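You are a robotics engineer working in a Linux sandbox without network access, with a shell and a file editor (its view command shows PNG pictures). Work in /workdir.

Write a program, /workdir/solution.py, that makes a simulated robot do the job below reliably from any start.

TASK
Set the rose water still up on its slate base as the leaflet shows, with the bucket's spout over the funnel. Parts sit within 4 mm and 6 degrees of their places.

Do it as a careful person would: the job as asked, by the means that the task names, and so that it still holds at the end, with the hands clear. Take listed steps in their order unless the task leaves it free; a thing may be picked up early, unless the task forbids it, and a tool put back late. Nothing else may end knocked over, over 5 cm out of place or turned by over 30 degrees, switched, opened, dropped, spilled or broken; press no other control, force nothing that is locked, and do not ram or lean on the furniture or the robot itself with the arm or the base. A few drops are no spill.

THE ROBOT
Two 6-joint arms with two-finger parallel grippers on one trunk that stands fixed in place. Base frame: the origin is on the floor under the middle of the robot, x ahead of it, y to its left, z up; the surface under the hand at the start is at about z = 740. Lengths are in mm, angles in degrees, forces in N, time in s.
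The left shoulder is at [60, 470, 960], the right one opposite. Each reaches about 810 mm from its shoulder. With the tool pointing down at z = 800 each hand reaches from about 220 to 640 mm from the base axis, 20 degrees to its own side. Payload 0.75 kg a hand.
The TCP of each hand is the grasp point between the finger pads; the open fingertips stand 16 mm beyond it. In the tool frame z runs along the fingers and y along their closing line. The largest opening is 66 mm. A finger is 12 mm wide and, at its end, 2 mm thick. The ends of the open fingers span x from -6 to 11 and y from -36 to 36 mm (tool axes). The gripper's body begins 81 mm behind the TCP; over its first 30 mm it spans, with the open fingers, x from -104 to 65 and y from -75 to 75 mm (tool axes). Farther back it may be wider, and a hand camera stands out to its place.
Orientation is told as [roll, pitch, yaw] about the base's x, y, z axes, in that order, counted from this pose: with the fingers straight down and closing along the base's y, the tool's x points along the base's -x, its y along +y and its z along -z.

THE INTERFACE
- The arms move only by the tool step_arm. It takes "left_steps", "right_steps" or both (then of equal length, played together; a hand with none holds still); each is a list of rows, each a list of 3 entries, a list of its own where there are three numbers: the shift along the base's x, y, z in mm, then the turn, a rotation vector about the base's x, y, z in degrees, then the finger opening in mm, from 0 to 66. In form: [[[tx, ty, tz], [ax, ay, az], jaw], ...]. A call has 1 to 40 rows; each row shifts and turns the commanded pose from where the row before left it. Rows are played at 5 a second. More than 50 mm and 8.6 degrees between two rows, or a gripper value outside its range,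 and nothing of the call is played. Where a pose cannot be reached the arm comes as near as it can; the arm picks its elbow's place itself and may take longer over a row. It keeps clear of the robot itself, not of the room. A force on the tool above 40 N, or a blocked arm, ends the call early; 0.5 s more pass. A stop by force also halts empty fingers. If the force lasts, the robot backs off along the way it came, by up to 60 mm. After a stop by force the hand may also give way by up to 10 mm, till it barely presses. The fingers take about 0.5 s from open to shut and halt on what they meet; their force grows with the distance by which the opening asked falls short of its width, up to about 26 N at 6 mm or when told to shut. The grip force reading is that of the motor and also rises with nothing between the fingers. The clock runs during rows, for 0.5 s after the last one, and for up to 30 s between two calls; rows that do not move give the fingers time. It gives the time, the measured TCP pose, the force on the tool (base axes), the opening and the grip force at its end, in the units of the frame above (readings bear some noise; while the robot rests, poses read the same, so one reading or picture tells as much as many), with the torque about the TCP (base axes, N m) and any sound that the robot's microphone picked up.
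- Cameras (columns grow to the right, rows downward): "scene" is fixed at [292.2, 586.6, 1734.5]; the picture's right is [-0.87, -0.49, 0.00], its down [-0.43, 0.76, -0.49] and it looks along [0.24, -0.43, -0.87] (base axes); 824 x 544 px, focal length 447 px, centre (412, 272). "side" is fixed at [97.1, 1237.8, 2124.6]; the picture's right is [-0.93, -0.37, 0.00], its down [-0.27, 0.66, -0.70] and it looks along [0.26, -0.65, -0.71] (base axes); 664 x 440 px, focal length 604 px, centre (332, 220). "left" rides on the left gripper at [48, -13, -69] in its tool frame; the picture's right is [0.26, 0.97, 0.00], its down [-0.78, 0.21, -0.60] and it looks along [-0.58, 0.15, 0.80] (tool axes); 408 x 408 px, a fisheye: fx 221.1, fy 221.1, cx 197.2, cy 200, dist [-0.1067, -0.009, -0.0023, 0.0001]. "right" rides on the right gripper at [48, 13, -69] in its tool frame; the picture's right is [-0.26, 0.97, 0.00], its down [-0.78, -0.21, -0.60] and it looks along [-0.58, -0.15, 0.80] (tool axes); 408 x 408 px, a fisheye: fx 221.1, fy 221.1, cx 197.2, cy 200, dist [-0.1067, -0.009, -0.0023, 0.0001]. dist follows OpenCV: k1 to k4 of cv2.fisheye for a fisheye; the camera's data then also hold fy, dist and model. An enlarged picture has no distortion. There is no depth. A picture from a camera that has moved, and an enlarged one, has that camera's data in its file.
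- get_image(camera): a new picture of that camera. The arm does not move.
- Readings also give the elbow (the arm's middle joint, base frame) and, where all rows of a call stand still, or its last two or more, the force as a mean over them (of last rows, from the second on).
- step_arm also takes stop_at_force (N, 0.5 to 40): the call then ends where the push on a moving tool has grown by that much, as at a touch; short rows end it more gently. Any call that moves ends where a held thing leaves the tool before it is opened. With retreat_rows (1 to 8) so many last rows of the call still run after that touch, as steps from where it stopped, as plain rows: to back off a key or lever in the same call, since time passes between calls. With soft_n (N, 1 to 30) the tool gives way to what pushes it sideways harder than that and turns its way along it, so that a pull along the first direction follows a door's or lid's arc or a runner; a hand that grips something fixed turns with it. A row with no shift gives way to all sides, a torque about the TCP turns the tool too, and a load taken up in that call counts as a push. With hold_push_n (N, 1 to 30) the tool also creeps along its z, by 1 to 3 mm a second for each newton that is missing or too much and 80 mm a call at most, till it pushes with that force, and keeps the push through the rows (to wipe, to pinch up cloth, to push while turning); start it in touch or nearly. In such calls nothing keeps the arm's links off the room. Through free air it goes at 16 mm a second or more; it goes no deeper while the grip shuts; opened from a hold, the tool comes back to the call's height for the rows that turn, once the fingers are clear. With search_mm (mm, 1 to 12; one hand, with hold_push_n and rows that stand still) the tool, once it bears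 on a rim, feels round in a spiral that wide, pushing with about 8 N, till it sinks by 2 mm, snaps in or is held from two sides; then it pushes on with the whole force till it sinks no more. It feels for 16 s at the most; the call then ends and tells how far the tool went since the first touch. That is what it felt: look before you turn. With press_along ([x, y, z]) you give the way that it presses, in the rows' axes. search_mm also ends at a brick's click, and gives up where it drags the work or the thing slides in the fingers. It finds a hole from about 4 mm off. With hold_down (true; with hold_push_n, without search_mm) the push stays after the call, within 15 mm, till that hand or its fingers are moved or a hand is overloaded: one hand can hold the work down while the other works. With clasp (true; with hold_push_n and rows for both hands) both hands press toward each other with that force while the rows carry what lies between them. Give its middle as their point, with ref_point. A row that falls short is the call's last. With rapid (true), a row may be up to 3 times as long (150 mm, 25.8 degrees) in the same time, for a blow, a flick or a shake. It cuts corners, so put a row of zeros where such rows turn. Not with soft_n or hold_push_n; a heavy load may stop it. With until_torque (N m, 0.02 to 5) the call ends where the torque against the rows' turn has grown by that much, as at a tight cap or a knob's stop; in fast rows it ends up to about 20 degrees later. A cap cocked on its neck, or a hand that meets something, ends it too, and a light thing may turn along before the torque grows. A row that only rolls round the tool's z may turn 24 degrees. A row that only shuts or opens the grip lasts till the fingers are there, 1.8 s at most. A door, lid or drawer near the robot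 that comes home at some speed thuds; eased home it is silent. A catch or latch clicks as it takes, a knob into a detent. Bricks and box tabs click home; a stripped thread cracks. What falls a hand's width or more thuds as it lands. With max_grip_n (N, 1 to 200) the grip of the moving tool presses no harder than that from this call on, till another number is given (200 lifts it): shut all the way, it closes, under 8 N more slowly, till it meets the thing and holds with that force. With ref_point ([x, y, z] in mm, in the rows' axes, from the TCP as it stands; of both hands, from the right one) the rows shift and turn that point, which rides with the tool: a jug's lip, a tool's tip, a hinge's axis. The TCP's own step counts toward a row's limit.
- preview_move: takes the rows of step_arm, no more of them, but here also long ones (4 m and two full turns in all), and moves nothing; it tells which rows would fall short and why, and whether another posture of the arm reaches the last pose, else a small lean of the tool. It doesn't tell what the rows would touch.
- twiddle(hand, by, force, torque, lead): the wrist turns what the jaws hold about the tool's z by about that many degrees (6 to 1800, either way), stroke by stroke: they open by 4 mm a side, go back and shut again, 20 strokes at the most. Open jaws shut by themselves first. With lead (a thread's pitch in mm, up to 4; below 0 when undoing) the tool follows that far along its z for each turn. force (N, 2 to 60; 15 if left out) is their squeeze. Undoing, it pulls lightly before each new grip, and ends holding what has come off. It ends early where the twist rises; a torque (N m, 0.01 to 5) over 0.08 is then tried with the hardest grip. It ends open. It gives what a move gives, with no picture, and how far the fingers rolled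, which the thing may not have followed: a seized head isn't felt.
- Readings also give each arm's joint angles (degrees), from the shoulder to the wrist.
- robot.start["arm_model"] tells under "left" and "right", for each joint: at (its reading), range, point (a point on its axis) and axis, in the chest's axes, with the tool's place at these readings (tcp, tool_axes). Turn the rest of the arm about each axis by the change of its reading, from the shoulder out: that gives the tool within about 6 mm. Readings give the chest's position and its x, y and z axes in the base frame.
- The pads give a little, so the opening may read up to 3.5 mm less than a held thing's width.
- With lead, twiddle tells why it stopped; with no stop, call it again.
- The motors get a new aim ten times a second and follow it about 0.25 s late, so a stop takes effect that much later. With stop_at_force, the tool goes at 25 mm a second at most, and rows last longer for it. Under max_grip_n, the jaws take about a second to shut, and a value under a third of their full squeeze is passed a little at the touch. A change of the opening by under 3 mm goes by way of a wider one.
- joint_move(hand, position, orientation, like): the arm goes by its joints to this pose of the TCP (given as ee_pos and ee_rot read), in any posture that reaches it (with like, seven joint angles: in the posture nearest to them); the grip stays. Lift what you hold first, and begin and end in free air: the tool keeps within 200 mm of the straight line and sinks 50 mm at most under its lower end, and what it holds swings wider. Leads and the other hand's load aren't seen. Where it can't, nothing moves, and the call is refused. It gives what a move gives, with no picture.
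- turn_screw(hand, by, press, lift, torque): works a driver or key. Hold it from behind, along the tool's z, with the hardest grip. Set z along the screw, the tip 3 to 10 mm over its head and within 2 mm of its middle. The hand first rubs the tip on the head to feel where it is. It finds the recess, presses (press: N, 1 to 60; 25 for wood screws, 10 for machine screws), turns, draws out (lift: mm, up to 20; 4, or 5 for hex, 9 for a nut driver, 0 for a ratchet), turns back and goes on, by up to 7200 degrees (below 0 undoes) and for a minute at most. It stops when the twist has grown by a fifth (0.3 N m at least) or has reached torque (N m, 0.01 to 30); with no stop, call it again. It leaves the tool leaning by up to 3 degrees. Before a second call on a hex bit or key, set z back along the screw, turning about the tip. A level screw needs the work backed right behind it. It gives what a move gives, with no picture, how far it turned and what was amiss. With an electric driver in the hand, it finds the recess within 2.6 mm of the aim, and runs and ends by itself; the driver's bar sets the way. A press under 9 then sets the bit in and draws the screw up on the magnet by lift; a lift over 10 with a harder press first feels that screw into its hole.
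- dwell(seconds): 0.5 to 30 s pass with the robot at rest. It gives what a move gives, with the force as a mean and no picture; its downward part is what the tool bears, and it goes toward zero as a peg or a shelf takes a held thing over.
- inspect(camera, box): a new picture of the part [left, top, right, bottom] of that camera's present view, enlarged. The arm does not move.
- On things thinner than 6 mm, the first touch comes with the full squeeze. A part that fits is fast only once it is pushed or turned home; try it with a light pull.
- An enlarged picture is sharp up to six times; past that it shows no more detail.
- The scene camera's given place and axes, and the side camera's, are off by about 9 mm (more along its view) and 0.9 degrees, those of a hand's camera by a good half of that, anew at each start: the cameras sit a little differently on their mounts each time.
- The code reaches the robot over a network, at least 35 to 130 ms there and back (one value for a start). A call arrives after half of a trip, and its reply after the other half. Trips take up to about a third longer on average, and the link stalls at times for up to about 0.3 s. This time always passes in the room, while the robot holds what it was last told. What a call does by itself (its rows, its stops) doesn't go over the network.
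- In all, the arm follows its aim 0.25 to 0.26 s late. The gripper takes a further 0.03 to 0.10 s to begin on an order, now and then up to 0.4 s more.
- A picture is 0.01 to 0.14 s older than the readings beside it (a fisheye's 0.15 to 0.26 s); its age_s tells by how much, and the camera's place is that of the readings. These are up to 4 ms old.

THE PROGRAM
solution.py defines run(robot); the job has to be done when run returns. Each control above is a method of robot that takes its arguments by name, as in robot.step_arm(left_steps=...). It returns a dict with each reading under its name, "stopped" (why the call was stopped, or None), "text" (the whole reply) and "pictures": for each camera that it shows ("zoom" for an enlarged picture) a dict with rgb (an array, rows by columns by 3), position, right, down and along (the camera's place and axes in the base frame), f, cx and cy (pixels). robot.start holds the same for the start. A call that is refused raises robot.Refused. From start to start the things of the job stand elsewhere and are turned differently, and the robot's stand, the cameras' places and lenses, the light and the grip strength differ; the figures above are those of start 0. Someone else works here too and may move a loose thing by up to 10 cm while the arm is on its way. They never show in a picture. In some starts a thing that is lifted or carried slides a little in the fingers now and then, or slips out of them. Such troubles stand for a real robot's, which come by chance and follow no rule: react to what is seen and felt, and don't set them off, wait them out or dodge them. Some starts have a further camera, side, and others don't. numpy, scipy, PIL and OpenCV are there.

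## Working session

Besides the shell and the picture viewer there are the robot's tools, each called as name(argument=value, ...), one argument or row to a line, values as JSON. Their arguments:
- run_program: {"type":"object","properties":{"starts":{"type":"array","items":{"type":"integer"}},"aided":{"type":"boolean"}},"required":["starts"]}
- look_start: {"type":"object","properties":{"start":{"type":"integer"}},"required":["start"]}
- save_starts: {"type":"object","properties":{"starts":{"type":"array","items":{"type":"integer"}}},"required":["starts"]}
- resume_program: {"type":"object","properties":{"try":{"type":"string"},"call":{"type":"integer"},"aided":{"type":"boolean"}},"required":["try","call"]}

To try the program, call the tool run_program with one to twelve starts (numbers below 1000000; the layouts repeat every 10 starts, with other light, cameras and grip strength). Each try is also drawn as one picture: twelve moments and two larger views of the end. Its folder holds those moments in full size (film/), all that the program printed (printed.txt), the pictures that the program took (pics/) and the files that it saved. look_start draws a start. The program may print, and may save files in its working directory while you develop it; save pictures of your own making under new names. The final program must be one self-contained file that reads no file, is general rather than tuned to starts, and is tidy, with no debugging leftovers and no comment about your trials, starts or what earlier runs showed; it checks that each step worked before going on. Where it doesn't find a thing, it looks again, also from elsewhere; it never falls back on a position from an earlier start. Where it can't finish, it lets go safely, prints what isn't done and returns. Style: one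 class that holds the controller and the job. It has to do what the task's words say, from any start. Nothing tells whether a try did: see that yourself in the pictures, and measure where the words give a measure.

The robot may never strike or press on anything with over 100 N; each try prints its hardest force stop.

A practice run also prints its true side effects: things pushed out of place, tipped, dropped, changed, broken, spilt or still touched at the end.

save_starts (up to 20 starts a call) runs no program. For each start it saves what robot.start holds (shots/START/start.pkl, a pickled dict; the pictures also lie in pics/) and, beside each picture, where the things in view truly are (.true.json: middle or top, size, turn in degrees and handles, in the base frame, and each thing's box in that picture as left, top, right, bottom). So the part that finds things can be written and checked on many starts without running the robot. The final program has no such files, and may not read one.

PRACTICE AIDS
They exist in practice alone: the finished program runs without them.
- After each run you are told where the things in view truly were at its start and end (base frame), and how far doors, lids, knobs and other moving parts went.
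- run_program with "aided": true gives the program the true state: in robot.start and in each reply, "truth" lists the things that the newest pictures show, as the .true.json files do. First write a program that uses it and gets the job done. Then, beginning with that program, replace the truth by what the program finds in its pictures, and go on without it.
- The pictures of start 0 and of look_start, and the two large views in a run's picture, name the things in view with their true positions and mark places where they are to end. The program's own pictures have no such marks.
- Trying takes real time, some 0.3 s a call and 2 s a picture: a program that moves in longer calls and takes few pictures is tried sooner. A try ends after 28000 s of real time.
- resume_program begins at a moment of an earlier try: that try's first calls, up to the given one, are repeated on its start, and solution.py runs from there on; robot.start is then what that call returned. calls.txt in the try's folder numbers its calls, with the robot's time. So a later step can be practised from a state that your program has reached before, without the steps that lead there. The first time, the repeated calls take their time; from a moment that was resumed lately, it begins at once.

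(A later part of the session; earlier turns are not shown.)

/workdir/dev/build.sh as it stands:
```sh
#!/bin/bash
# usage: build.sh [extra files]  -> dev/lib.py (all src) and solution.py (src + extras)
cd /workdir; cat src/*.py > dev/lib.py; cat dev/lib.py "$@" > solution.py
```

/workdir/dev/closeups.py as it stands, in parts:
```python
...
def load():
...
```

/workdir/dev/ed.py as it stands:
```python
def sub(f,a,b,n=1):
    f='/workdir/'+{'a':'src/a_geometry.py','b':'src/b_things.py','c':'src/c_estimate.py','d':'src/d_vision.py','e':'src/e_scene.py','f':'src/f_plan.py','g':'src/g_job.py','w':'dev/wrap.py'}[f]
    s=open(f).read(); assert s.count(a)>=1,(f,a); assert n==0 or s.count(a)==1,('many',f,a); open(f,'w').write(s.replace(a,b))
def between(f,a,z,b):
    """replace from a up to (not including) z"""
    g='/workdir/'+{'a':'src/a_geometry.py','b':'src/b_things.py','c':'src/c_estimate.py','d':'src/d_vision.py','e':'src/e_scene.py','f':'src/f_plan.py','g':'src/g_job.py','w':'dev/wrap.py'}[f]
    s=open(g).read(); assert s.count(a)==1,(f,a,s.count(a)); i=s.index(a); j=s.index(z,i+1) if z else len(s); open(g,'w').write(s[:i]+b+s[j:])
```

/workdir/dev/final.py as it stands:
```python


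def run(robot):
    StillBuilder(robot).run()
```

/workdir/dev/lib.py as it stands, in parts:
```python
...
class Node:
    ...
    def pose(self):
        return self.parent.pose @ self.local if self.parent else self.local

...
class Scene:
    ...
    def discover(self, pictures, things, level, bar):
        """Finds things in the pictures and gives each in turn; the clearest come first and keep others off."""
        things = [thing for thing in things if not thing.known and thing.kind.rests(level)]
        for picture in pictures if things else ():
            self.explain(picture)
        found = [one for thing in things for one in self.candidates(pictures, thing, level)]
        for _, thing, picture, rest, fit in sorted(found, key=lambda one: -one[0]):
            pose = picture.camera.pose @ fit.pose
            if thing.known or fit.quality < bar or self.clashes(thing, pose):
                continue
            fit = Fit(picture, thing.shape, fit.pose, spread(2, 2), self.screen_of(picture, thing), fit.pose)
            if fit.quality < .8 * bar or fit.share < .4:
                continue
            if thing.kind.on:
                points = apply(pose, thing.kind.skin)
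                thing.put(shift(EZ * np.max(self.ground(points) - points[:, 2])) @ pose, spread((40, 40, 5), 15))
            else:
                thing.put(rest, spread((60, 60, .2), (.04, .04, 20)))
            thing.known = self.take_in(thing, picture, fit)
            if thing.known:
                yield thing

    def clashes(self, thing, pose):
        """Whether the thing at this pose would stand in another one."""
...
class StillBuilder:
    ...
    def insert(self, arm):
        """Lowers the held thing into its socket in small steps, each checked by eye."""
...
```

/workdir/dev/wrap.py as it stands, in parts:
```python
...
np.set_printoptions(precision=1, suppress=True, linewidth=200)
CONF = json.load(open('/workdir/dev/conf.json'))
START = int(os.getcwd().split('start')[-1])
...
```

View /workdir/view/a.png

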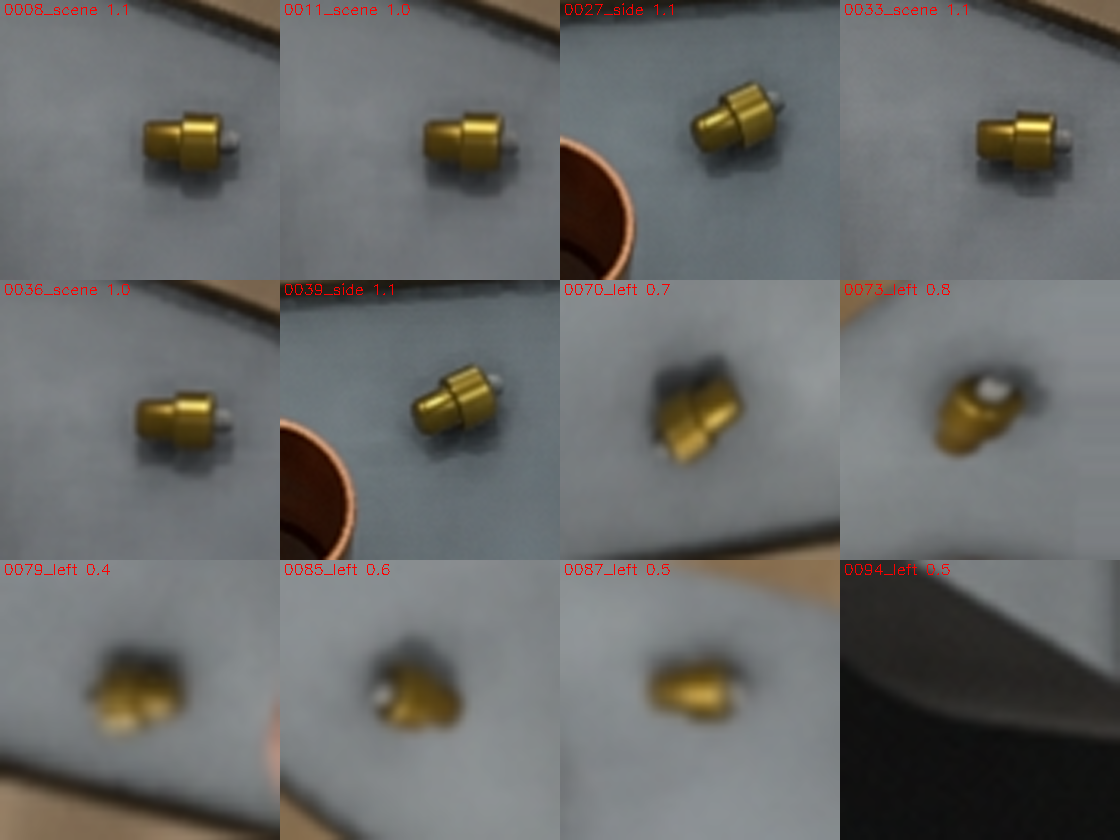

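```bash
cd /workdir/dev; export OMP_NUM_THREADS=1 OPENBLAS_NUM_THREADS=1
cat > /tmp/e3.py <<'E'
import sys; sys.path.insert(0,'/workdir/dev')
from ed import *
sub('e','''        """Finds things in the pictures and gives each in turn; the clearest come first and keep others off."""
''','''        """Finds things in the pictures and gives each in turn; the clearest come first and keep others off.

        A thing that covers few pixels cannot fit sharply, so less is asked of it.
        """
''')
sub('e','''            pose = picture.camera.pose @ fit.pose
            if thing.known or fit.quality < bar or self.clashes(thing, pose):
''','''            pose = picture.camera.pose @ fit.pose
            least = bar - .01 * max(0, 26 - thing.shape.radius * picture.f / fit.pose[2, 3])
            if thing.known or fit.quality < least or self.clashes(thing, pose):
''')
sub('e','fit.quality < .8 * bar or','fit.quality < .8 * least or')
E
python /tmp/e3.py; cd /workdir; dev/build.sh dev/wrap.py; awk 'length>120' dev/lib.py; rm -rf runs/023_*/pics
```

```text
(no output)
```

run_program(
  starts=[135,140,142,143,144,145,146,147,148,149,150,152],
)

```text
start 135: the program ran to its end; ended at 718 s after 482 calls; force stops 0; side effects: none; picture: runs/025_start135/film.png
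truly, at the start (base frame, mm): slate still base middle [450.0, -104.0, 757.0], turned 3.0 degrees; spirit burner middle [343.0, 241.0, 761.0], turned 29.0 degrees; brass wick holder middle [351.0, 362.0, 748.0], turned -68.0 degrees; black pot stand middle [560.0, 151.0, 777.0], turned -65.0 degrees; copper pot middle [425.0, 130.0, 788.0], turned -90.0 degrees; sieve plate middle [477.0, 277.0, 762.0], turned 0.0 degrees; copper column middle [416.0, 427.0, 776.0], turned 115.0 degrees; rose petal basket middle [369.0, 20.0, 769.0], turned -63.0 degrees; onion dome middle [517.0, 34.0, 771.0], turned -6.0 degrees; rose water bottle middle [523.0, -502.0, 795.0], turned 60.0 degrees; drip funnel middle [624.0, -633.0, 761.0], turned 39.0 degrees; wooden pillar middle [370.0, -642.0, 808.0], turned 123.0 degrees; cooling bucket middle [338.0, -424.0, 790.0], turned 54.0 degrees; cooling coil middle [472.0, -245.0, 786.0], turned 121.0 degrees; arched steam pipe middle [329.0, -243.0, 764.0], turned -39.0 degrees; cooler parts board middle [440.0, -435.0, 752.0], turned -90.0 degrees
truly, at the end (base frame, mm): slate still base middle [450.0, -104.0, 757.0], turned 3.0 degrees; spirit burner middle [359.0, -109.0, 770.0], turned 138.0 degrees; brass wick holder middle [359.0, -109.0, 784.0], turned 91.0 degrees; black pot stand middle [358.0, -110.0, 786.0], turned -102.0 degrees; copper pot middle [359.0, -110.0, 841.0], turned -99.0 degrees; sieve plate middle [358.0, -110.0, 877.0], turned 102.0 degrees; copper column middle [359.0, -110.0, 904.0], turned -151.0 degrees; rose petal basket middle [360.0, -110.0, 923.0], turned -61.0 degrees; onion dome middle [359.0, -111.0, 959.0], turned -1.0 degrees; rose water bottle middle [550.0, -98.0, 804.0], turned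 109.0 degrees; drip funnel middle [550.0, -98.0, 851.0], turned 95.0 degrees; wooden pillar middle [478.0, -102.0, 826.0], turned -156.0 degrees; cooling bucket middle [501.0, -102.0, 924.0], turned 3.0 degrees; cooling coil middle [478.0, -103.0, 943.0], turned 110.0 degrees; arched steam pipe middle [418.0, -107.0, 1002.0], turned 3.0 degrees; boiler parts board middle [440.0, 195.0, 748.0], turned -90.0 degrees
survey 101s cpu 12 []
the column is not where it was
The still is set up.
end 693s cpu 62 calls 482 seated 14

start 140: the program ran to its end; ended at 638 s after 461 calls; force stops 0; side effects: none; picture: runs/025_start140/film.png
truly, at the start (base frame, mm): slate still base middle [510.0, -20.0, 757.0], turned -90.0 degrees; spirit burner middle [366.0, 314.0, 761.0], turned 114.0 degrees; brass wick holder middle [391.0, 89.0, 753.0], turned 150.0 degrees; black pot stand middle [506.0, 487.0, 768.0], turned 179.0 degrees; copper pot middle [527.0, 209.0, 788.0], turned -71.0 degrees; sieve plate middle [625.0, 261.0, 760.0], turned -4.0 degrees; copper column middle [446.0, 367.0, 785.0], turned -76.0 degrees; rose petal basket middle [604.0, 353.0, 778.0], turned 134.0 degrees; onion dome middle [635.0, 63.0, 771.0], turned -4.0 degrees; rose water bottle middle [579.0, -359.0, 795.0], turned 155.0 degrees; drip funnel middle [618.0, -244.0, 770.0], turned -120.0 degrees; wooden pillar middle [616.0, -510.0, 808.0], turned -138.0 degrees; cooling bucket middle [498.0, -234.0, 790.0], turned 25.0 degrees; cooling coil middle [678.0, -70.0, 786.0], turned 141.0 degrees; arched steam pipe middle [472.0, -403.0, 773.0], turned 102.0 degrees; boiler parts board middle [471.0, 294.0, 748.0], turned -90.0 degrees
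truly, at the end (base frame, mm): slate still base middle [510.0, -20.0, 757.0], turned -90.0 degrees; spirit burner middle [510.0, 72.0, 770.0], turned 100.0 degrees; brass wick holder middle [510.0, 72.0, 784.0], turned 159.0 degrees; black pot stand middle [511.0, 72.0, 786.0], turned 135.0 degrees; copper pot middle [512.0, 72.0, 841.0], turned -89.0 degrees; sieve plate middle [512.0, 71.0, 877.0], turned -25.0 degrees; copper column middle [512.0, 71.0, 904.0], turned -98.0 degrees; rose petal basket middle [512.0, 71.0, 923.0], turned 111.0 degrees; onion dome middle [512.0, 72.0, 959.0], turned 25.0 degrees; rose water bottle middle [510.0, -120.0, 804.0], turned 169.0 degrees; drip funnel middle [510.0, -120.0, 851.0], turned -103.0 degrees; wooden pillar middle [510.0, -48.0, 826.0], turned -96.0 degrees; cooling bucket middle [510.0, -70.0, 924.0], turned -90.0 degrees; cooling coil middle [511.0, -47.0, 943.0], turned 137.0 degrees; arched steam pipe middle [512.0, 12.0, 1002.0], turned -90.0 degrees
survey 87s cpu 12 []
The still is set up.
end 643s cpu 65 calls 461 seated 14

start 142: the program ran to its end; ended at 862 s after 559 calls; force stops 0; side effects: none; picture: runs/025_start142/film.png
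truly, at the start (base frame, mm): slate still base middle [537.0, -17.0, 757.0], turned 85.0 degrees; spirit burner middle [355.0, -149.0, 752.0], turned 59.0 degrees; brass wick holder middle [607.0, 277.0, 753.0], turned -34.0 degrees; black pot stand middle [284.0, 412.0, 773.0], turned 30.0 degrees; copper pot middle [425.0, 230.0, 788.0], turned -90.0 degrees; sieve plate middle [306.0, 120.0, 753.0], turned -49.0 degrees; copper column middle [581.0, 459.0, 776.0], turned 148.0 degrees; rose petal basket middle [379.0, 436.0, 774.0], turned -164.0 degrees; onion dome middle [639.0, 208.0, 769.0], turned -76.0 degrees; rose water bottle middle [433.0, -340.0, 795.0], turned 12.0 degrees; drip funnel middle [304.0, -291.0, 770.0], turned -115.0 degrees; wooden pillar middle [579.0, -393.0, 817.0], turned 150.0 degrees; cooling bucket middle [313.0, -529.0, 764.0], turned -172.0 degrees; cooling coil middle [567.0, -511.0, 786.0], turned 112.0 degrees; arched steam pipe middle [367.0, -2.0, 764.0], turned -144.0 degrees; boiler parts board middle [440.0, 295.0, 748.0], turned -90.0 degrees
truly, at the end (base frame, mm): slate still base middle [537.0, -17.0, 757.0], turned 85.0 degrees; spirit burner middle [529.0, -109.0, 770.0], turned 46.0 degrees; brass wick holder middle [528.0, -109.0, 784.0], turned -117.0 degrees; black pot stand middle [529.0, -109.0, 786.0], turned 159.0 degrees; copper pot middle [529.0, -109.0, 841.0], turned -27.0 degrees; sieve plate middle [529.0, -108.0, 877.0], turned -101.0 degrees; copper column middle [529.0, -109.0, 904.0], turned 29.0 degrees; rose petal basket middle [529.0, -110.0, 923.0], turned 25.0 degrees; onion dome middle [530.0, -109.0, 959.0], turned -64.0 degrees; rose water bottle middle [547.0, 83.0, 804.0],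 turned -69.0 degrees; drip funnel middle [547.0, 83.0, 851.0], turned 75.0 degrees; wooden pillar middle [540.0, 11.0, 826.0], turned 65.0 degrees; cooling bucket middle [542.0, 34.0, 924.0], turned 84.0 degrees; cooling coil middle [539.0, 11.0, 943.0], turned 65.0 degrees; arched steam pipe middle [535.0, -49.0, 1002.0], turned -95.0 degrees
survey 119s cpu 19 []
the right arm stopped in row 10 (right hand): the held thing left the tool; the commanded pose is now the measured one
The still is set up.
end 794s cpu 73 calls 559 seated 14

start 143: the program ran to its end; ended at 714 s after 492 calls; force stops 0; side effects: none; picture: runs/025_start143/film.png
truly, at the start (base frame, mm): slate still base middle [514.0, -120.0, 757.0], turned -89.0 degrees; spirit burner middle [399.0, -165.0, 752.0], turned 167.0 degrees; brass wick holder middle [432.0, 212.0, 762.0], turned -114.0 degrees; black pot stand middle [400.0, 340.0, 775.0], turned -112.0 degrees; copper pot middle [450.0, 109.0, 788.0], turned -94.0 degrees; sieve plate middle [382.0, -42.0, 753.0], turned -56.0 degrees; copper column middle [547.0, 419.0, 766.0], turned 177.0 degrees; rose petal basket middle [584.0, 157.0, 778.0], turned 80.0 degrees; onion dome middle [492.0, 208.0, 780.0], turned -5.0 degrees; rose water bottle middle [743.0, -533.0, 786.0], turned -180.0 degrees; drip funnel middle [354.0, -345.0, 770.0], turned -73.0 degrees; wooden pillar middle [593.0, -629.0, 764.0], turned -7.0 degrees; cooling bucket middle [419.0, -542.0, 792.0], turned 141.0 degrees; cooling coil middle [375.0, -243.0, 786.0], turned 157.0 degrees; arched steam pipe middle [733.0, -263.0, 764.0], turned -130.0 degrees; cooler parts board middle [479.0, -437.0, 752.0], turned -88.0 degrees
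truly, at the end (base frame, mm): slate still base middle [514.0, -120.0, 757.0], turned -89.0 degrees; spirit burner middle [513.0, -28.0, 770.0], turned 154.0 degrees; brass wick holder middle [513.0, -28.0, 784.0], turned 162.0 degrees; black pot stand middle [513.0, -28.0, 786.0], turned 82.0 degrees; copper pot middle [513.0, -29.0, 841.0], turned -100.0 degrees; sieve plate middle [513.0, -29.0, 877.0], turned -43.0 degrees; copper column middle [513.0, -29.0, 904.0], turned -16.0 degrees; rose petal basket middle [514.0, -30.0, 923.0], turned 19.0 degrees; onion dome middle [513.0, -29.0, 959.0], turned -108.0 degrees; rose water bottle middle [515.0, -220.0, 804.0], turned -151.0 degrees; drip funnel middle [516.0, -220.0, 851.0], turned -73.0 degrees; wooden pillar middle [514.0, -148.0, 826.0], turned -35.0 degrees; cooling bucket middle [515.0, -171.0, 924.0], turned -89.0 degrees; cooling coil middle [514.0, -148.0, 943.0], turned 170.0 degrees; arched steam pipe middle [514.0, -88.0, 1002.0], turned -90.0 degrees
survey 93s cpu 14 ['funnel [-0.3 -7.3  0.8] t7/0']
the right arm stopped in row 8 (right hand): the held thing left the tool; the commanded pose is now the measured one
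the stand is not where it was
the stand is not where it was
The still is set up.
end 701s cpu 66 calls 492 seated 14

start 144: the program ran to its end; ended at 285 s after 149 calls; force stops 0; side effects: none; picture: runs/025_start144/film.png
truly, at the start (base frame, mm): slate still base middle [510.0, -70.0, 757.0], turned -90.0 degrees; spirit burner middle [663.0, -89.0, 752.0], turned -23.0 degrees; brass wick holder middle [428.0, 112.0, 753.0], turned -100.0 degrees; black pot stand middle [331.0, 305.0, 774.0], turned -36.0 degrees; copper pot middle [504.0, 261.0, 788.0], turned 27.0 degrees; sieve plate middle [383.0, 60.0, 753.0], turned -9.0 degrees; copper column middle [493.0, 365.0, 785.0], turned 81.0 degrees; rose petal basket middle [376.0, 459.0, 769.0], turned -95.0 degrees; onion dome middle [617.0, 267.0, 780.0], turned -41.0 degrees; rose water bottle middle [453.0, -265.0, 795.0], turned -62.0 degrees; drip funnel middle [471.0, -381.0, 770.0], turned -116.0 degrees; wooden pillar middle [624.0, -596.0, 764.0], turned -1.0 degrees; cooling bucket middle [712.0, -288.0, 764.0], turned 70.0 degrees; cooling coil middle [349.0, -34.0, 786.0], turned 91.0 degrees; arched steam pipe middle [406.0, -108.0, 764.0], turned -98.0 degrees; boiler parts board middle [490.0, 245.0, 748.0], turned -90.0 degrees
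truly, at the end (base frame, mm): slate still base middle [510.0, -70.0, 757.0], turned -90.0 degrees; spirit burner middle [742.0, -73.0, 752.0], turned -22.0 degrees; brass wick holder middle [428.0, 112.0, 753.0], turned -100.0 degrees; black pot stand middle [331.0, 305.0, 774.0], turned -36.0 degrees; copper pot middle [504.0, 261.0, 788.0], turned 27.0 degrees; sieve plate middle [383.0, 60.0, 753.0], turned -9.0 degrees; copper column middle [493.0, 365.0, 785.0], turned 81.0 degrees; rose petal basket middle [376.0, 459.0, 769.0], turned -95.0 degrees; onion dome middle [617.0, 267.0, 780.0], turned -41.0 degrees; rose water bottle middle [453.0, -265.0, 795.0], turned -62.0 degrees; drip funnel middle [471.0, -381.0, 770.0], turned -116.0 degrees; wooden pillar middle [624.0, -596.0, 764.0], turned -1.0 degrees; cooling bucket middle [712.0, -288.0, 764.0], turned 70.0 degrees; cooling coil middle [349.0, -34.0, 786.0], turned 91.0 degrees; arched steam pipe middle [406.0, -108.0, 764.0], turned -98.0 degrees
survey 113s cpu 15 []
the burner is not where it was
no grip takes the burner to its place
no grip takes the burner to its place
no grip takes the burner to its place
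no grip takes the burner to its place
no grip takes the burner to its place
no grip takes the burner to its place
no grip takes the burner to its place
no grip takes the burner to its place
Not in place: burner, wick holder, stand, pot, sieve, column, basket, dome, bottle, funnel, pillar, bucket, coil, pipe
end 295s cpu 43 calls 149 seated 0

start 145: the program ran to its end; ended at 733 s after 459 calls; force stops 0; side effects: none; picture: runs/025_start145/film.png
truly, at the start (base frame, mm): slate still base middle [450.0, -104.0, 757.0], turned 4.0 degrees; spirit burner middle [343.0, 241.0, 761.0], turned 29.0 degrees; brass wick holder middle [351.0, 362.0, 748.0], turned -68.0 degrees; black pot stand middle [560.0, 151.0, 777.0], turned -65.0 degrees; copper pot middle [425.0, 130.0, 788.0], turned -90.0 degrees; sieve plate middle [477.0, 277.0, 762.0], turned 0.0 degrees; copper column middle [415.0, 427.0, 776.0], turned 115.0 degrees; rose petal basket middle [369.0, 20.0, 769.0], turned -63.0 degrees; onion dome middle [517.0, 34.0, 771.0], turned -6.0 degrees; rose water bottle middle [523.0, -502.0, 795.0], turned 60.0 degrees; drip funnel middle [624.0, -633.0, 761.0], turned 39.0 degrees; wooden pillar middle [370.0, -642.0, 808.0], turned 123.0 degrees; cooling bucket middle [338.0, -424.0, 790.0], turned 54.0 degrees; cooling coil middle [472.0, -245.0, 786.0], turned 121.0 degrees; arched steam pipe middle [329.0, -243.0, 764.0], turned -39.0 degrees; cooler parts board middle [440.0, -435.0, 752.0], turned -90.0 degrees
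truly, at the end (base frame, mm): slate still base middle [450.0, -104.0, 757.0], turned 3.0 degrees; spirit burner middle [358.0, -109.0, 770.0], turned 131.0 degrees; brass wick holder middle [357.0, -110.0, 784.0], turned 87.0 degrees; black pot stand middle [359.0, -109.0, 786.0], turned -94.0 degrees; copper pot middle [359.0, -109.0, 841.0], turned -102.0 degrees; sieve plate middle [360.0, -109.0, 877.0], turned 104.0 degrees; copper column middle [359.0, -109.0, 904.0], turned -161.0 degrees; rose petal basket middle [360.0, -109.0, 923.0], turned -67.0 degrees; onion dome middle [358.0, -110.0, 959.0], turned 19.0 degrees; rose water bottle middle [550.0, -98.0, 804.0], turned 101.0 degrees; drip funnel middle [550.0, -98.0, 851.0], turned 87.0 degrees; wooden pillar middle [478.0, -102.0, 826.0], turned -167.0 degrees; cooling bucket middle [501.0, -100.0, 924.0], turned 3.0 degrees; cooling coil middle [478.0, -102.0, 943.0], turned 110.0 degrees; arched steam pipe middle [418.0, -106.0, 1002.0], turned 4.0 degrees; cooler parts board middle [440.0, -435.0, 752.0], turned -90.0 degrees
survey 92s cpu 13 ['bucket [ -2.6 -42.4   0.7] t0/0']
the sieve is not where it was
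The still is set up.
end 660s cpu 59 calls 459 seated 14

start 146: the program ran to its end; ended at 887 s after 554 calls; force stops 0; side effects: none; picture: runs/025_start146/film.png
truly, at the start (base frame, mm): slate still base middle [583.0, -78.0, 757.0], turned 173.0 degrees; spirit burner middle [555.0, 208.0, 761.0], turned 158.0 degrees; brass wick holder middle [310.0, 66.0, 753.0], turned 124.0 degrees; black pot stand middle [479.0, 487.0, 768.0], turned 60.0 degrees; copper pot middle [524.0, 353.0, 788.0], turned -73.0 degrees; sieve plate middle [307.0, 482.0, 753.0], turned 29.0 degrees; copper column middle [503.0, 52.0, 776.0], turned -11.0 degrees; rose petal basket middle [329.0, 335.0, 778.0], turned 13.0 degrees; onion dome middle [580.0, 61.0, 771.0], turned -3.0 degrees; rose water bottle middle [333.0, -113.0, 786.0], turned -47.0 degrees; drip funnel middle [306.0, -458.0, 753.0], turned 108.0 degrees; wooden pillar middle [637.0, -265.0, 808.0], turned -57.0 degrees; cooling bucket middle [443.0, -217.0, 790.0], turned -2.0 degrees; cooling coil middle [665.0, -375.0, 786.0], turned 80.0 degrees; arched steam pipe middle [318.0, -317.0, 768.0], turned -37.0 degrees; cooler parts board middle [434.0, -322.0, 752.0], turned -91.0 degrees
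truly, at the end (base frame, mm): slate still base middle [583.0, -78.0, 757.0], turned 173.0 degrees; spirit burner middle [675.0, -89.0, 770.0], turned 74.0 degrees; brass wick holder middle [675.0, -88.0, 784.0], turned 31.0 degrees; black pot stand middle [675.0, -89.0, 786.0], turned -1.0 degrees; copper pot middle [675.0, -88.0, 841.0], turned 141.0 degrees; sieve plate middle [675.0, -88.0, 877.0], turned -94.0 degrees; copper column middle [676.0, -88.0, 904.0], turned -18.0 degrees; rose petal basket middle [676.0, -88.0, 923.0], turned -12.0 degrees; onion dome middle [676.0, -88.0, 959.0], turned -15.0 degrees; rose water bottle middle [484.0, -66.0, 804.0], turned -37.0 degrees; drip funnel middle [484.0, -66.0, 851.0], turned -10.0 degrees; wooden pillar middle [556.0, -74.0, 826.0], turned -41.0 degrees; cooling bucket middle [533.0, -72.0, 924.0], turned 173.0 degrees; cooling coil middle [555.0, -75.0, 943.0], turned 167.0 degrees; arched steam pipe middle [615.0, -81.0, 1002.0], turned 174.0 degrees; boiler parts board middle [440.0, 295.0, 748.0], turned -90.0 degrees
survey 88s cpu 12 []
The still is set up.
end 759s cpu 69 calls 554 seated 14

start 147: the program ran to its end; ended at 696 s after 462 calls; force stops 0; side effects: none; picture: runs/025_start147/film.png
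truly, at the start (base frame, mm): slate still base middle [488.0, -5.0, 757.0], turned -13.0 degrees; spirit burner middle [467.0, 375.0, 761.0], turned -5.0 degrees; brass wick holder middle [495.0, 449.0, 753.0], turned -69.0 degrees; black pot stand middle [593.0, 282.0, 777.0], turned 71.0 degrees; copper pot middle [443.0, 167.0, 788.0], turned -177.0 degrees; sieve plate middle [536.0, 151.0, 762.0], turned -137.0 degrees; copper column middle [615.0, 170.0, 785.0], turned 100.0 degrees; rose petal basket middle [518.0, 301.0, 778.0], turned -87.0 degrees; onion dome middle [621.0, 479.0, 771.0], turned -113.0 degrees; rose water bottle middle [316.0, -286.0, 786.0], turned -86.0 degrees; drip funnel middle [368.0, -160.0, 761.0], turned -83.0 degrees; wooden pillar middle [692.0, -174.0, 808.0], turned -167.0 degrees; cooling bucket middle [606.0, -435.0, 790.0], turned -169.0 degrees; cooling coil middle [490.0, -165.0, 786.0], turned 118.0 degrees; arched steam pipe middle [420.0, -275.0, 768.0], turned 98.0 degrees; cooler parts board middle [494.0, -352.0, 752.0], turned -91.0 degrees
truly, at the end (base frame, mm): slate still base middle [488.0, -5.0, 757.0], turned -13.0 degrees; spirit burner middle [399.0, 15.0, 770.0], turned -43.0 degrees; brass wick holder middle [398.0, 15.0, 784.0], turned -116.0 degrees; black pot stand middle [399.0, 16.0, 786.0], turned 32.0 degrees; copper pot middle [398.0, 15.0, 841.0], turned 166.0 degrees; sieve plate middle [399.0, 15.0, 877.0], turned -164.0 degrees; copper column middle [399.0, 15.0, 904.0], turned 73.0 degrees; rose petal basket middle [399.0, 15.0, 923.0], turned -122.0 degrees; onion dome middle [399.0, 15.0, 959.0], turned -170.0 degrees; rose water bottle middle [586.0, -28.0, 804.0], turned 117.0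 degrees; drip funnel middle [586.0, -28.0, 851.0], turned -75.0 degrees; wooden pillar middle [516.0, -11.0, 826.0], turned -129.0 degrees; cooling bucket middle [539.0, -17.0, 924.0], turned -13.0 degrees; cooling coil middle [517.0, -11.0, 943.0], turned 32.0 degrees; arched steam pipe middle [459.0, 2.0, 1002.0], turned -12.0 degrees
survey 157s cpu 28 []
The still is set up.
end 712s cpu 73 calls 462 seated 14

start 148: the program ran to its end; ended at 1001 s after 625 calls; force stops 0; side effects: none; picture: runs/025_start148/film.png
truly, at the start (base frame, mm): slate still base middle [641.0, 129.0, 757.0], turned -1.0 degrees; spirit burner middle [358.0, 401.0, 761.0], turned -105.0 degrees; brass wick holder middle [671.0, 393.0, 753.0], turned 1.0 degrees; black pot stand middle [328.0, 523.0, 774.0], turned -117.0 degrees; copper pot middle [318.0, 292.0, 782.0], turned 0.0 degrees; sieve plate middle [392.0, 189.0, 753.0], turned 133.0 degrees; copper column middle [476.0, 417.0, 785.0], turned -18.0 degrees; rose petal basket middle [490.0, 266.0, 769.0], turned -169.0 degrees; onion dome middle [464.0, 576.0, 780.0], turned -156.0 degrees; rose water bottle middle [478.0, -393.0, 786.0], turned -13.0 degrees; drip funnel middle [501.0, -271.0, 770.0], turned -156.0 degrees; wooden pillar middle [702.0, -389.0, 808.0], turned 33.0 degrees; cooling bucket middle [616.0, -105.0, 790.0], turned 51.0 degrees; cooling coil middle [634.0, 10.0, 786.0], turned -145.0 degrees; arched steam pipe middle [411.0, -133.0, 773.0], turned -23.0 degrees; cooler parts board middle [473.0, -174.0, 752.0], turned -90.0 degrees
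truly, at the end (base frame, mm): slate still base middle [641.0, 129.0, 757.0], turned -1.0 degrees; spirit burner middle [549.0, 130.0, 770.0], turned -78.0 degrees; black pot stand middle [549.0, 131.0, 786.0], turned -69.0 degrees; copper pot middle [549.0, 130.0, 841.0], turned -159.0 degrees; sieve plate middle [550.0, 130.0, 877.0], turned 132.0 degrees; copper column middle [550.0, 130.0, 904.0], turned -21.0 degrees; rose petal basket middle [550.0, 129.0, 923.0], turned -159.0 degrees; onion dome middle [550.0, 130.0, 959.0], turned -72.0 degrees; rose water bottle middle [741.0, 127.0, 804.0], turned 123.0 degrees; drip funnel middle [740.0, 127.0, 851.0], turned -27.0 degrees; wooden pillar middle [669.0, 129.0, 826.0], turned -33.0 degrees; cooling bucket middle [693.0, 129.0, 924.0], turned 0.0 degrees; cooling coil middle [670.0, 128.0, 943.0], turned -132.0 degrees; arched steam pipe middle [610.0, 129.0, 1002.0], turned -1.0 degrees; panel lamp button middle [370.0, -670.0, 1184.0], slid to -0.0 (shut 0.0, open 3.0); cooler parts board middle [473.0, -174.0, 752.0], turned -90.0 degrees
truly, parts that move: panel lamp button slides from 0 (shut) to 3 (open) mm: -0 at the start, -0 to -0 on the way, -0 at the end
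survey 79s cpu 11 []
the left arm stopped in row 10 (left hand): the held thing left the tool; the commanded pose is now the measured one
The still is set up.
end 840s cpu 84 calls 625 seated 14

start 149: the program ran to its end; ended at 664 s after 446 calls; force stops 0; side effects: none; picture: runs/025_start149/film.png
truly, at the start (base frame, mm): slate still base middle [460.0, -20.0, 757.0], turned -90.0 degrees; spirit burner middle [299.0, 0.0, 752.0], turned -125.0 degrees; brass wick holder middle [289.0, 480.0, 753.0], turned 126.0 degrees; black pot stand middle [355.0, 416.0, 777.0], turned -115.0 degrees; copper pot middle [626.0, -25.0, 779.0], turned -74.0 degrees; sieve plate middle [519.0, 433.0, 759.0], turned 156.0 degrees; copper column middle [590.0, 113.0, 776.0], turned -43.0 degrees; rose petal basket middle [534.0, 271.0, 778.0], turned -40.0 degrees; onion dome middle [341.0, 98.0, 771.0], turned 73.0 degrees; rose water bottle middle [638.0, -128.0, 786.0], turned 100.0 degrees; drip funnel middle [291.0, -484.0, 761.0], turned 19.0 degrees; wooden pillar middle [427.0, -514.0, 808.0], turned -14.0 degrees; cooling bucket middle [546.0, -295.0, 790.0], turned 73.0 degrees; cooling coil middle [331.0, -125.0, 786.0], turned -10.0 degrees; arched steam pipe middle [330.0, -335.0, 768.0], turned 19.0 degrees; boiler parts board middle [440.0, 295.0, 748.0], turned -90.0 degrees
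truly, at the end (base frame, mm): slate still base middle [460.0, -20.0, 757.0], turned -90.0 degrees; spirit burner middle [460.0, 72.0, 770.0], turned -103.0 degrees; brass wick holder middle [460.0, 72.0, 784.0], turned 89.0 degrees; black pot stand middle [460.0, 72.0, 786.0], turned -150.0 degrees; copper pot middle [460.0, 72.0, 841.0], turned -71.0 degrees; sieve plate middle [461.0, 72.0, 877.0], turned 81.0 degrees; copper column middle [460.0, 72.0, 904.0], turned -66.0 degrees; rose petal basket middle [460.0, 71.0, 923.0], turned -57.0 degrees; onion dome middle [460.0, 72.0, 959.0], turned 80.0 degrees; rose water bottle middle [460.0, -119.0, 804.0], turned 114.0 degrees; drip funnel middle [460.0, -119.0, 851.0], turned 79.0 degrees; wooden pillar middle [460.0, -48.0, 826.0], turned 35.0 degrees; cooling bucket middle [460.0, -70.0, 924.0], turned -90.0 degrees; cooling coil middle [461.0, -48.0, 943.0], turned -36.0 degrees; arched steam pipe middle [460.0, 12.0, 1002.0], turned -90.0 degrees; boiler parts board middle [440.0, 295.0, 748.0], turned -90.0 degrees
survey 86s cpu 12 []
The still is set up.
end 625s cpu 60 calls 446 seated 14

start 150: the program ran to its end; ended at 702 s after 505 calls; force stops 0; side effects: none; picture: runs/025_start150/film.png
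truly, at the start (base frame, mm): slate still base middle [510.0, -20.0, 757.0], turned -90.0 degrees; spirit burner middle [366.0, 314.0, 761.0], turned 114.0 degrees; brass wick holder middle [391.0, 88.0, 753.0], turned 150.0 degrees; black pot stand middle [506.0, 487.0, 768.0], turned 179.0 degrees; copper pot middle [527.0, 209.0, 788.0], turned -71.0 degrees; sieve plate middle [625.0, 261.0, 760.0], turned -4.0 degrees; copper column middle [446.0, 367.0, 785.0], turned -76.0 degrees; rose petal basket middle [604.0, 353.0, 778.0], turned 134.0 degrees; onion dome middle [635.0, 62.0, 771.0], turned -4.0 degrees; rose water bottle middle [579.0, -359.0, 795.0], turned 155.0 degrees; drip funnel middle [618.0, -244.0, 770.0], turned -120.0 degrees; wooden pillar middle [616.0, -510.0, 808.0], turned -138.0 degrees; cooling bucket middle [498.0, -234.0, 790.0], turned 25.0 degrees; cooling coil middle [678.0, -70.0, 786.0], turned 141.0 degrees; arched steam pipe middle [472.0, -403.0, 773.0], turned 102.0 degrees; boiler parts board middle [471.0, 294.0, 748.0], turned -90.0 degrees
truly, at the end (base frame, mm): slate still base middle [510.0, -20.0, 757.0], turned -90.0 degrees; spirit burner middle [510.0, 72.0, 770.0], turned 128.0 degrees; brass wick holder middle [509.0, 72.0, 784.0], turned 154.0 degrees; black pot stand middle [511.0, 72.0, 786.0], turned 134.0 degrees; copper pot middle [511.0, 72.0, 841.0], turned -85.0 degrees; sieve plate middle [511.0, 72.0, 877.0], turned -26.0 degrees; copper column middle [511.0, 72.0, 904.0], turned -97.0 degrees; rose petal basket middle [512.0, 71.0, 923.0], turned 104.0 degrees; onion dome middle [511.0, 72.0, 959.0], turned 29.0 degrees; rose water bottle middle [510.0, -120.0, 804.0], turned -175.0 degrees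; drip funnel middle [510.0, -120.0, 851.0], turned -103.0 degrees; wooden pillar middle [510.0, -48.0, 826.0], turned -95.0 degrees; cooling bucket middle [510.0, -70.0, 924.0], turned -90.0 degrees; cooling coil middle [510.0, -47.0, 943.0], turned 136.0 degrees; arched steam pipe middle [511.0, 13.0, 1002.0], turned -91.0 degrees
survey 115s cpu 15 []
the right arm stopped in row 9 (right hand): the held thing left the tool; the commanded pose is now the measured one
The still is set up.
end 727s cpu 70 calls 505 seated 14

start 152: the program ran to its end; ended at 809 s after 503 calls; force stops 0; side effects: none; picture: runs/025_start152/film.png
truly, at the start (base frame, mm): slate still base middle [537.0, -17.0, 757.0], turned 85.0 degrees; spirit burner middle [355.0, -149.0, 752.0], turned 59.0 degrees; brass wick holder middle [607.0, 277.0, 753.0], turned -34.0 degrees; black pot stand middle [284.0, 412.0, 773.0], turned 30.0 degrees; copper pot middle [425.0, 230.0, 788.0], turned -90.0 degrees; sieve plate middle [306.0, 120.0, 753.0], turned -49.0 degrees; copper column middle [581.0, 459.0, 776.0], turned 148.0 degrees; rose petal basket middle [379.0, 436.0, 774.0], turned -164.0 degrees; onion dome middle [639.0, 208.0, 769.0], turned -76.0 degrees; rose water bottle middle [433.0, -340.0, 795.0], turned 12.0 degrees; drip funnel middle [304.0, -291.0, 770.0], turned -115.0 degrees; wooden pillar middle [579.0, -393.0, 817.0], turned 150.0 degrees; cooling bucket middle [313.0, -529.0, 764.0], turned -172.0 degrees; cooling coil middle [567.0, -511.0, 786.0], turned 112.0 degrees; arched steam pipe middle [367.0, -2.0, 764.0], turned -144.0 degrees; boiler parts board middle [440.0, 295.0, 748.0], turned -90.0 degrees
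truly, at the end (base frame, mm): slate still base middle [537.0, -17.0, 757.0], turned 85.0 degrees; spirit burner middle [529.0, -109.0, 770.0], turned 45.0 degrees; brass wick holder middle [528.0, -109.0, 784.0], turned -117.0 degrees; black pot stand middle [528.0, -108.0, 786.0], turned 159.0 degrees; copper pot middle [529.0, -108.0, 841.0], turned -21.0 degrees; sieve plate middle [529.0, -108.0, 877.0], turned -84.0 degrees; copper column middle [529.0, -108.0, 904.0], turned 163.0 degrees; rose petal basket middle [530.0, -109.0, 923.0], turned 28.0 degrees; onion dome middle [530.0, -108.0, 959.0], turned -66.0 degrees; rose water bottle middle [546.0, 83.0, 804.0], turned -82.0 degrees; drip funnel middle [546.0, 82.0, 851.0], turned 69.0 degrees; wooden pillar middle [540.0, 11.0, 826.0], turned 55.0 degrees; cooling bucket middle [542.0, 34.0, 924.0], turned 85.0 degrees; cooling coil middle [540.0, 12.0, 943.0], turned -126.0 degrees; arched steam pipe middle [535.0, -48.0, 1002.0], turned -95.0 degrees
survey 122s cpu 20 []
The still is set up.
end 754s cpu 68 calls 503 seated 14
```

```bash
cd /workdir; python - <<'E'
import pickle
s=pickle.load(open('runs/025_start144/start.pkl','rb'))
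m=s['arm_model']['right']
for k,v in m.items():
    if isinstance(v,list) and isinstance(v[0],dict):
        for j in v: print(j)
    else: print(k,v)
E
sed -n '/CHECKPOINT burner call/,/CHECKPOINT burner3/p' runs/025_start144/log.txt | grep -v _scene | cut -c1-150 | head -20
```

```text
at [51.35, 13.76, 0.0, 82.45, 0.06, 85.11, 51.06]
range [[-175.0, 175.0], [-104.0, 70.0], [0.0, 0.0], [2.0, 178.0], [-175.0, 175.0], [-105.0, 126.0], [-175.0, 175.0]]
point [[60.0, -470.0, -48.0], [60.0, -470.0, 0.0], [60.0, -470.0, 0.0], [140.7, -369.1, 277.2], [264.9, -213.8, 255.6], [327.0, -136.2, 244.8], [325.4, -138.0, 140.1]]
axis [[0.0, 0.0, 1.0], [-0.781, 0.6246, 0.0], [0.0, 0.0, 0.0], [-0.781, 0.6246, 0.0], [0.6209, 0.7764, -0.1081], [-0.7809, 0.6247, 0.001], [-0.0151, -0.0173, -0.9997]]
slides [False, False, False, False, False, False, False]
tcp [324.0, -139.7, 45.1]
tool_axes [[-0.9999, -0.0041, 0.0144], [-0.0043, 0.9998, -0.0172], [-0.0143, -0.0173, -0.9997]]
 113/ 15 >> CHECKPOINT burner call 50
 123/ 18 planned burner ('burner', None)
 123/ 18 >> PICK burner right width 38 tilt 45 cost 2.4 at [662.1 -85.5 752. ] q [32.3 63.3 53.   3.4 18.5 -4.3]
 126/ 18 #53 l rows 24 pos [ 115.1  216.5 1037.5] F [ 2.2 -2.3  1.6] w 65.7  
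 128/ 18 #54 r rows 28 pos [ 599.6 -127.7  835.2] F [-5.5 -2.9  1.1] w 53.9  
 131/ 18 #56 r rows 11 pos [ 637.1 -101.6  791.5] F [-6.2 -4.7  2.3] w 53.9  
 131/ 18   0055_right  | burner + q0.68 s1.00 x1 d0.1
 132/ 18   0057_right  | burner - q0.02 s1.00
 132/ 18   0058_right  | burner - q0.13 s1.00
 132/ 18 >> TROUBLE the burner is not where it was
 135/ 18 #59 r rows 31 pos [ 113.5 -215.4 1038.4] F [0.9 2.9 0.9] w 53.9  
 137/ 19   0061_side  | slate + q0.62 s0.94 x7 d0.2
 137/ 19 >> STILL 
 137/ 19 >> CHECKPOINT burner2 call 61
 143/ 20   0065_side  | burner - q0.15 s0.78
 146/ 20   0067_side  | burner - q0.20 s1.00
 148/ 20 >> found burner L0 [740.9 -69.6 752. ] tilt 0 q0.64 -> True 0.69
 153/ 22 planned burner NOTHING
 156/ 22 #70 r rows 30 pos [ 648.2 -112.9  843.5] F [-6.4 -4.4  0.9] w 65.7  
 161/ 22 #72 r rows 39 pos [ 667.4 -281.1  969.9] F [-0.9 -0.2 -2.4] w 65.7  
```

```bash
cd /workdir; for r in runs/024_* runs/025_*; do echo -n "$(basename $r | sed 's/_start/:/') F$(sed '/CHECKPOINT/q' $r/log.txt | grep -c -- '-> False') T$(sed '/CHECKPOINT/q' $r/log.txt | grep -c -- '-> True'); "; done; echo; sed '/CHECKPOINT/q' runs/025_start147/log.txt | grep -E 'found|ALIGN' | cut -c1-120 | tail -n +5; grep -E 'TROUBLE|found|PICK stand' runs/025_start143/log.txt | sed -n '/PICK stand/,$p' | cut -c1-140
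```

```text
024:121 F0 T18; 024:125 F0 T18; 024:130 F0 T18; 024:131 F0 T18; 024:133 F0 T18; 024:134 F0 T18; 024:135 F0 T17; 024:136 F3 T18; 024:137 F0 T18; 024:138 F0 T18; 024:139 F0 T18; 024:141 F0 T18; 025:135 F2 T18; 025:140 F0 T18; 025:142 F1 T18; 025:143 F0 T18; 025:144 F0 T18; 025:145 F0 T18; 025:146 F0 T18; 025:147 F0 T18; 025:148 F0 T18; 025:149 F0 T18; 025:150 F2 T18; 025:152 F0 T18; 
  36/  6 >> found pillar L0 [ 709.6 -163.5  808.1] tilt 0 q0.84 -> True 0.82
  38/  6 >> found coil L0 [ 506.5 -156.2  786.6] tilt 0 q0.84 -> True 0.65
  40/  6 >> found bucket L0 [ 625.9 -425.4  790.6] tilt 0 q0.60 -> True 0.67
  41/  6 >> found pot L0 [454.6 176.6 788. ] tilt 0 q0.73 -> True 0.81
  43/  6 >> found bottle L0 [ 333.6 -281.1  786.1] tilt 0 q0.71 -> True 0.75
  45/  6 >> found dome L0 [628.4 493.  771. ] tilt 0 q0.73 -> True 0.73
  46/  6 >> found stand L0 [604.3 294.4 777. ] tilt 0 q0.71 -> True 0.66
  47/  7 >> found funnel L0 [ 384.4 -153.6  761.5] tilt 0 q0.70 -> True 0.72
  48/  7 >> found sieve L0 [549.  161.5 762.5] tilt 0 q0.70 -> True 0.70
  49/  7 >> found burner L0 [475.7 385.9 761.1] tilt 0 q0.72 -> True 0.73
  50/  7 >> found column L0 [628.6 181.2 785. ] tilt 0 q0.57 -> True 0.57
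  51/  7 >> found basket L0 [528.4 311.7 778.1] tilt 0 q0.61 -> True 0.69
  52/  7 >> found wick holder L0 [505.1 458.8 753.6] tilt 1 q0.61 -> True 0.67
 116/ 23 >> found pipe L2 [ 436.3 -281.9  773.8] tilt 15 q0.63 -> True 0.68
 116/ 23 >> ALIGN side
 174/ 22 >> PICK stand left width 58 tilt -30 cost 0.0 at [408.5 343.4 780.6] q [-18.4  25.3 106.9  -2.9  59.3   4.7]
 178/ 22 >> TROUBLE the stand is not where it was
 192/ 24 >> found stand L0 [408.5 343.9 780.9] tilt 19 q0.69 -> True 0.50
 192/ 24 >> PICK stand left width 58 tilt -30 cost 0.0 at [408.3 344.  781. ] q [-18.3  25.4 106.7  -3.2  59.8   3.5]
 196/ 24 >> TROUBLE the stand is not where it was
 210/ 26 >> found stand L0 [402.7 339.3 774.7] tilt 17 q0.65 -> True 0.63
 210/ 26 >> PICK stand left width 58 tilt 30 cost 0.0 at [402.7 339.3 774.9] q [ -19.7   29.1  102.5   -0.2   66.2 -141. ]
 501/ 45 >> found coil L0 [ 393.5 -166.4  786.6] tilt 0 q0.77 -> True 0.58
```

```bash
cd /workdir; cp -r src bak/src_025; cat src/*.py dev/final.py > bak/final_025.py; rm -rf runs/024_*/pics; df -h . | tail -1
```

```text
/dev/vda        252G   12G   70G  15% /
```

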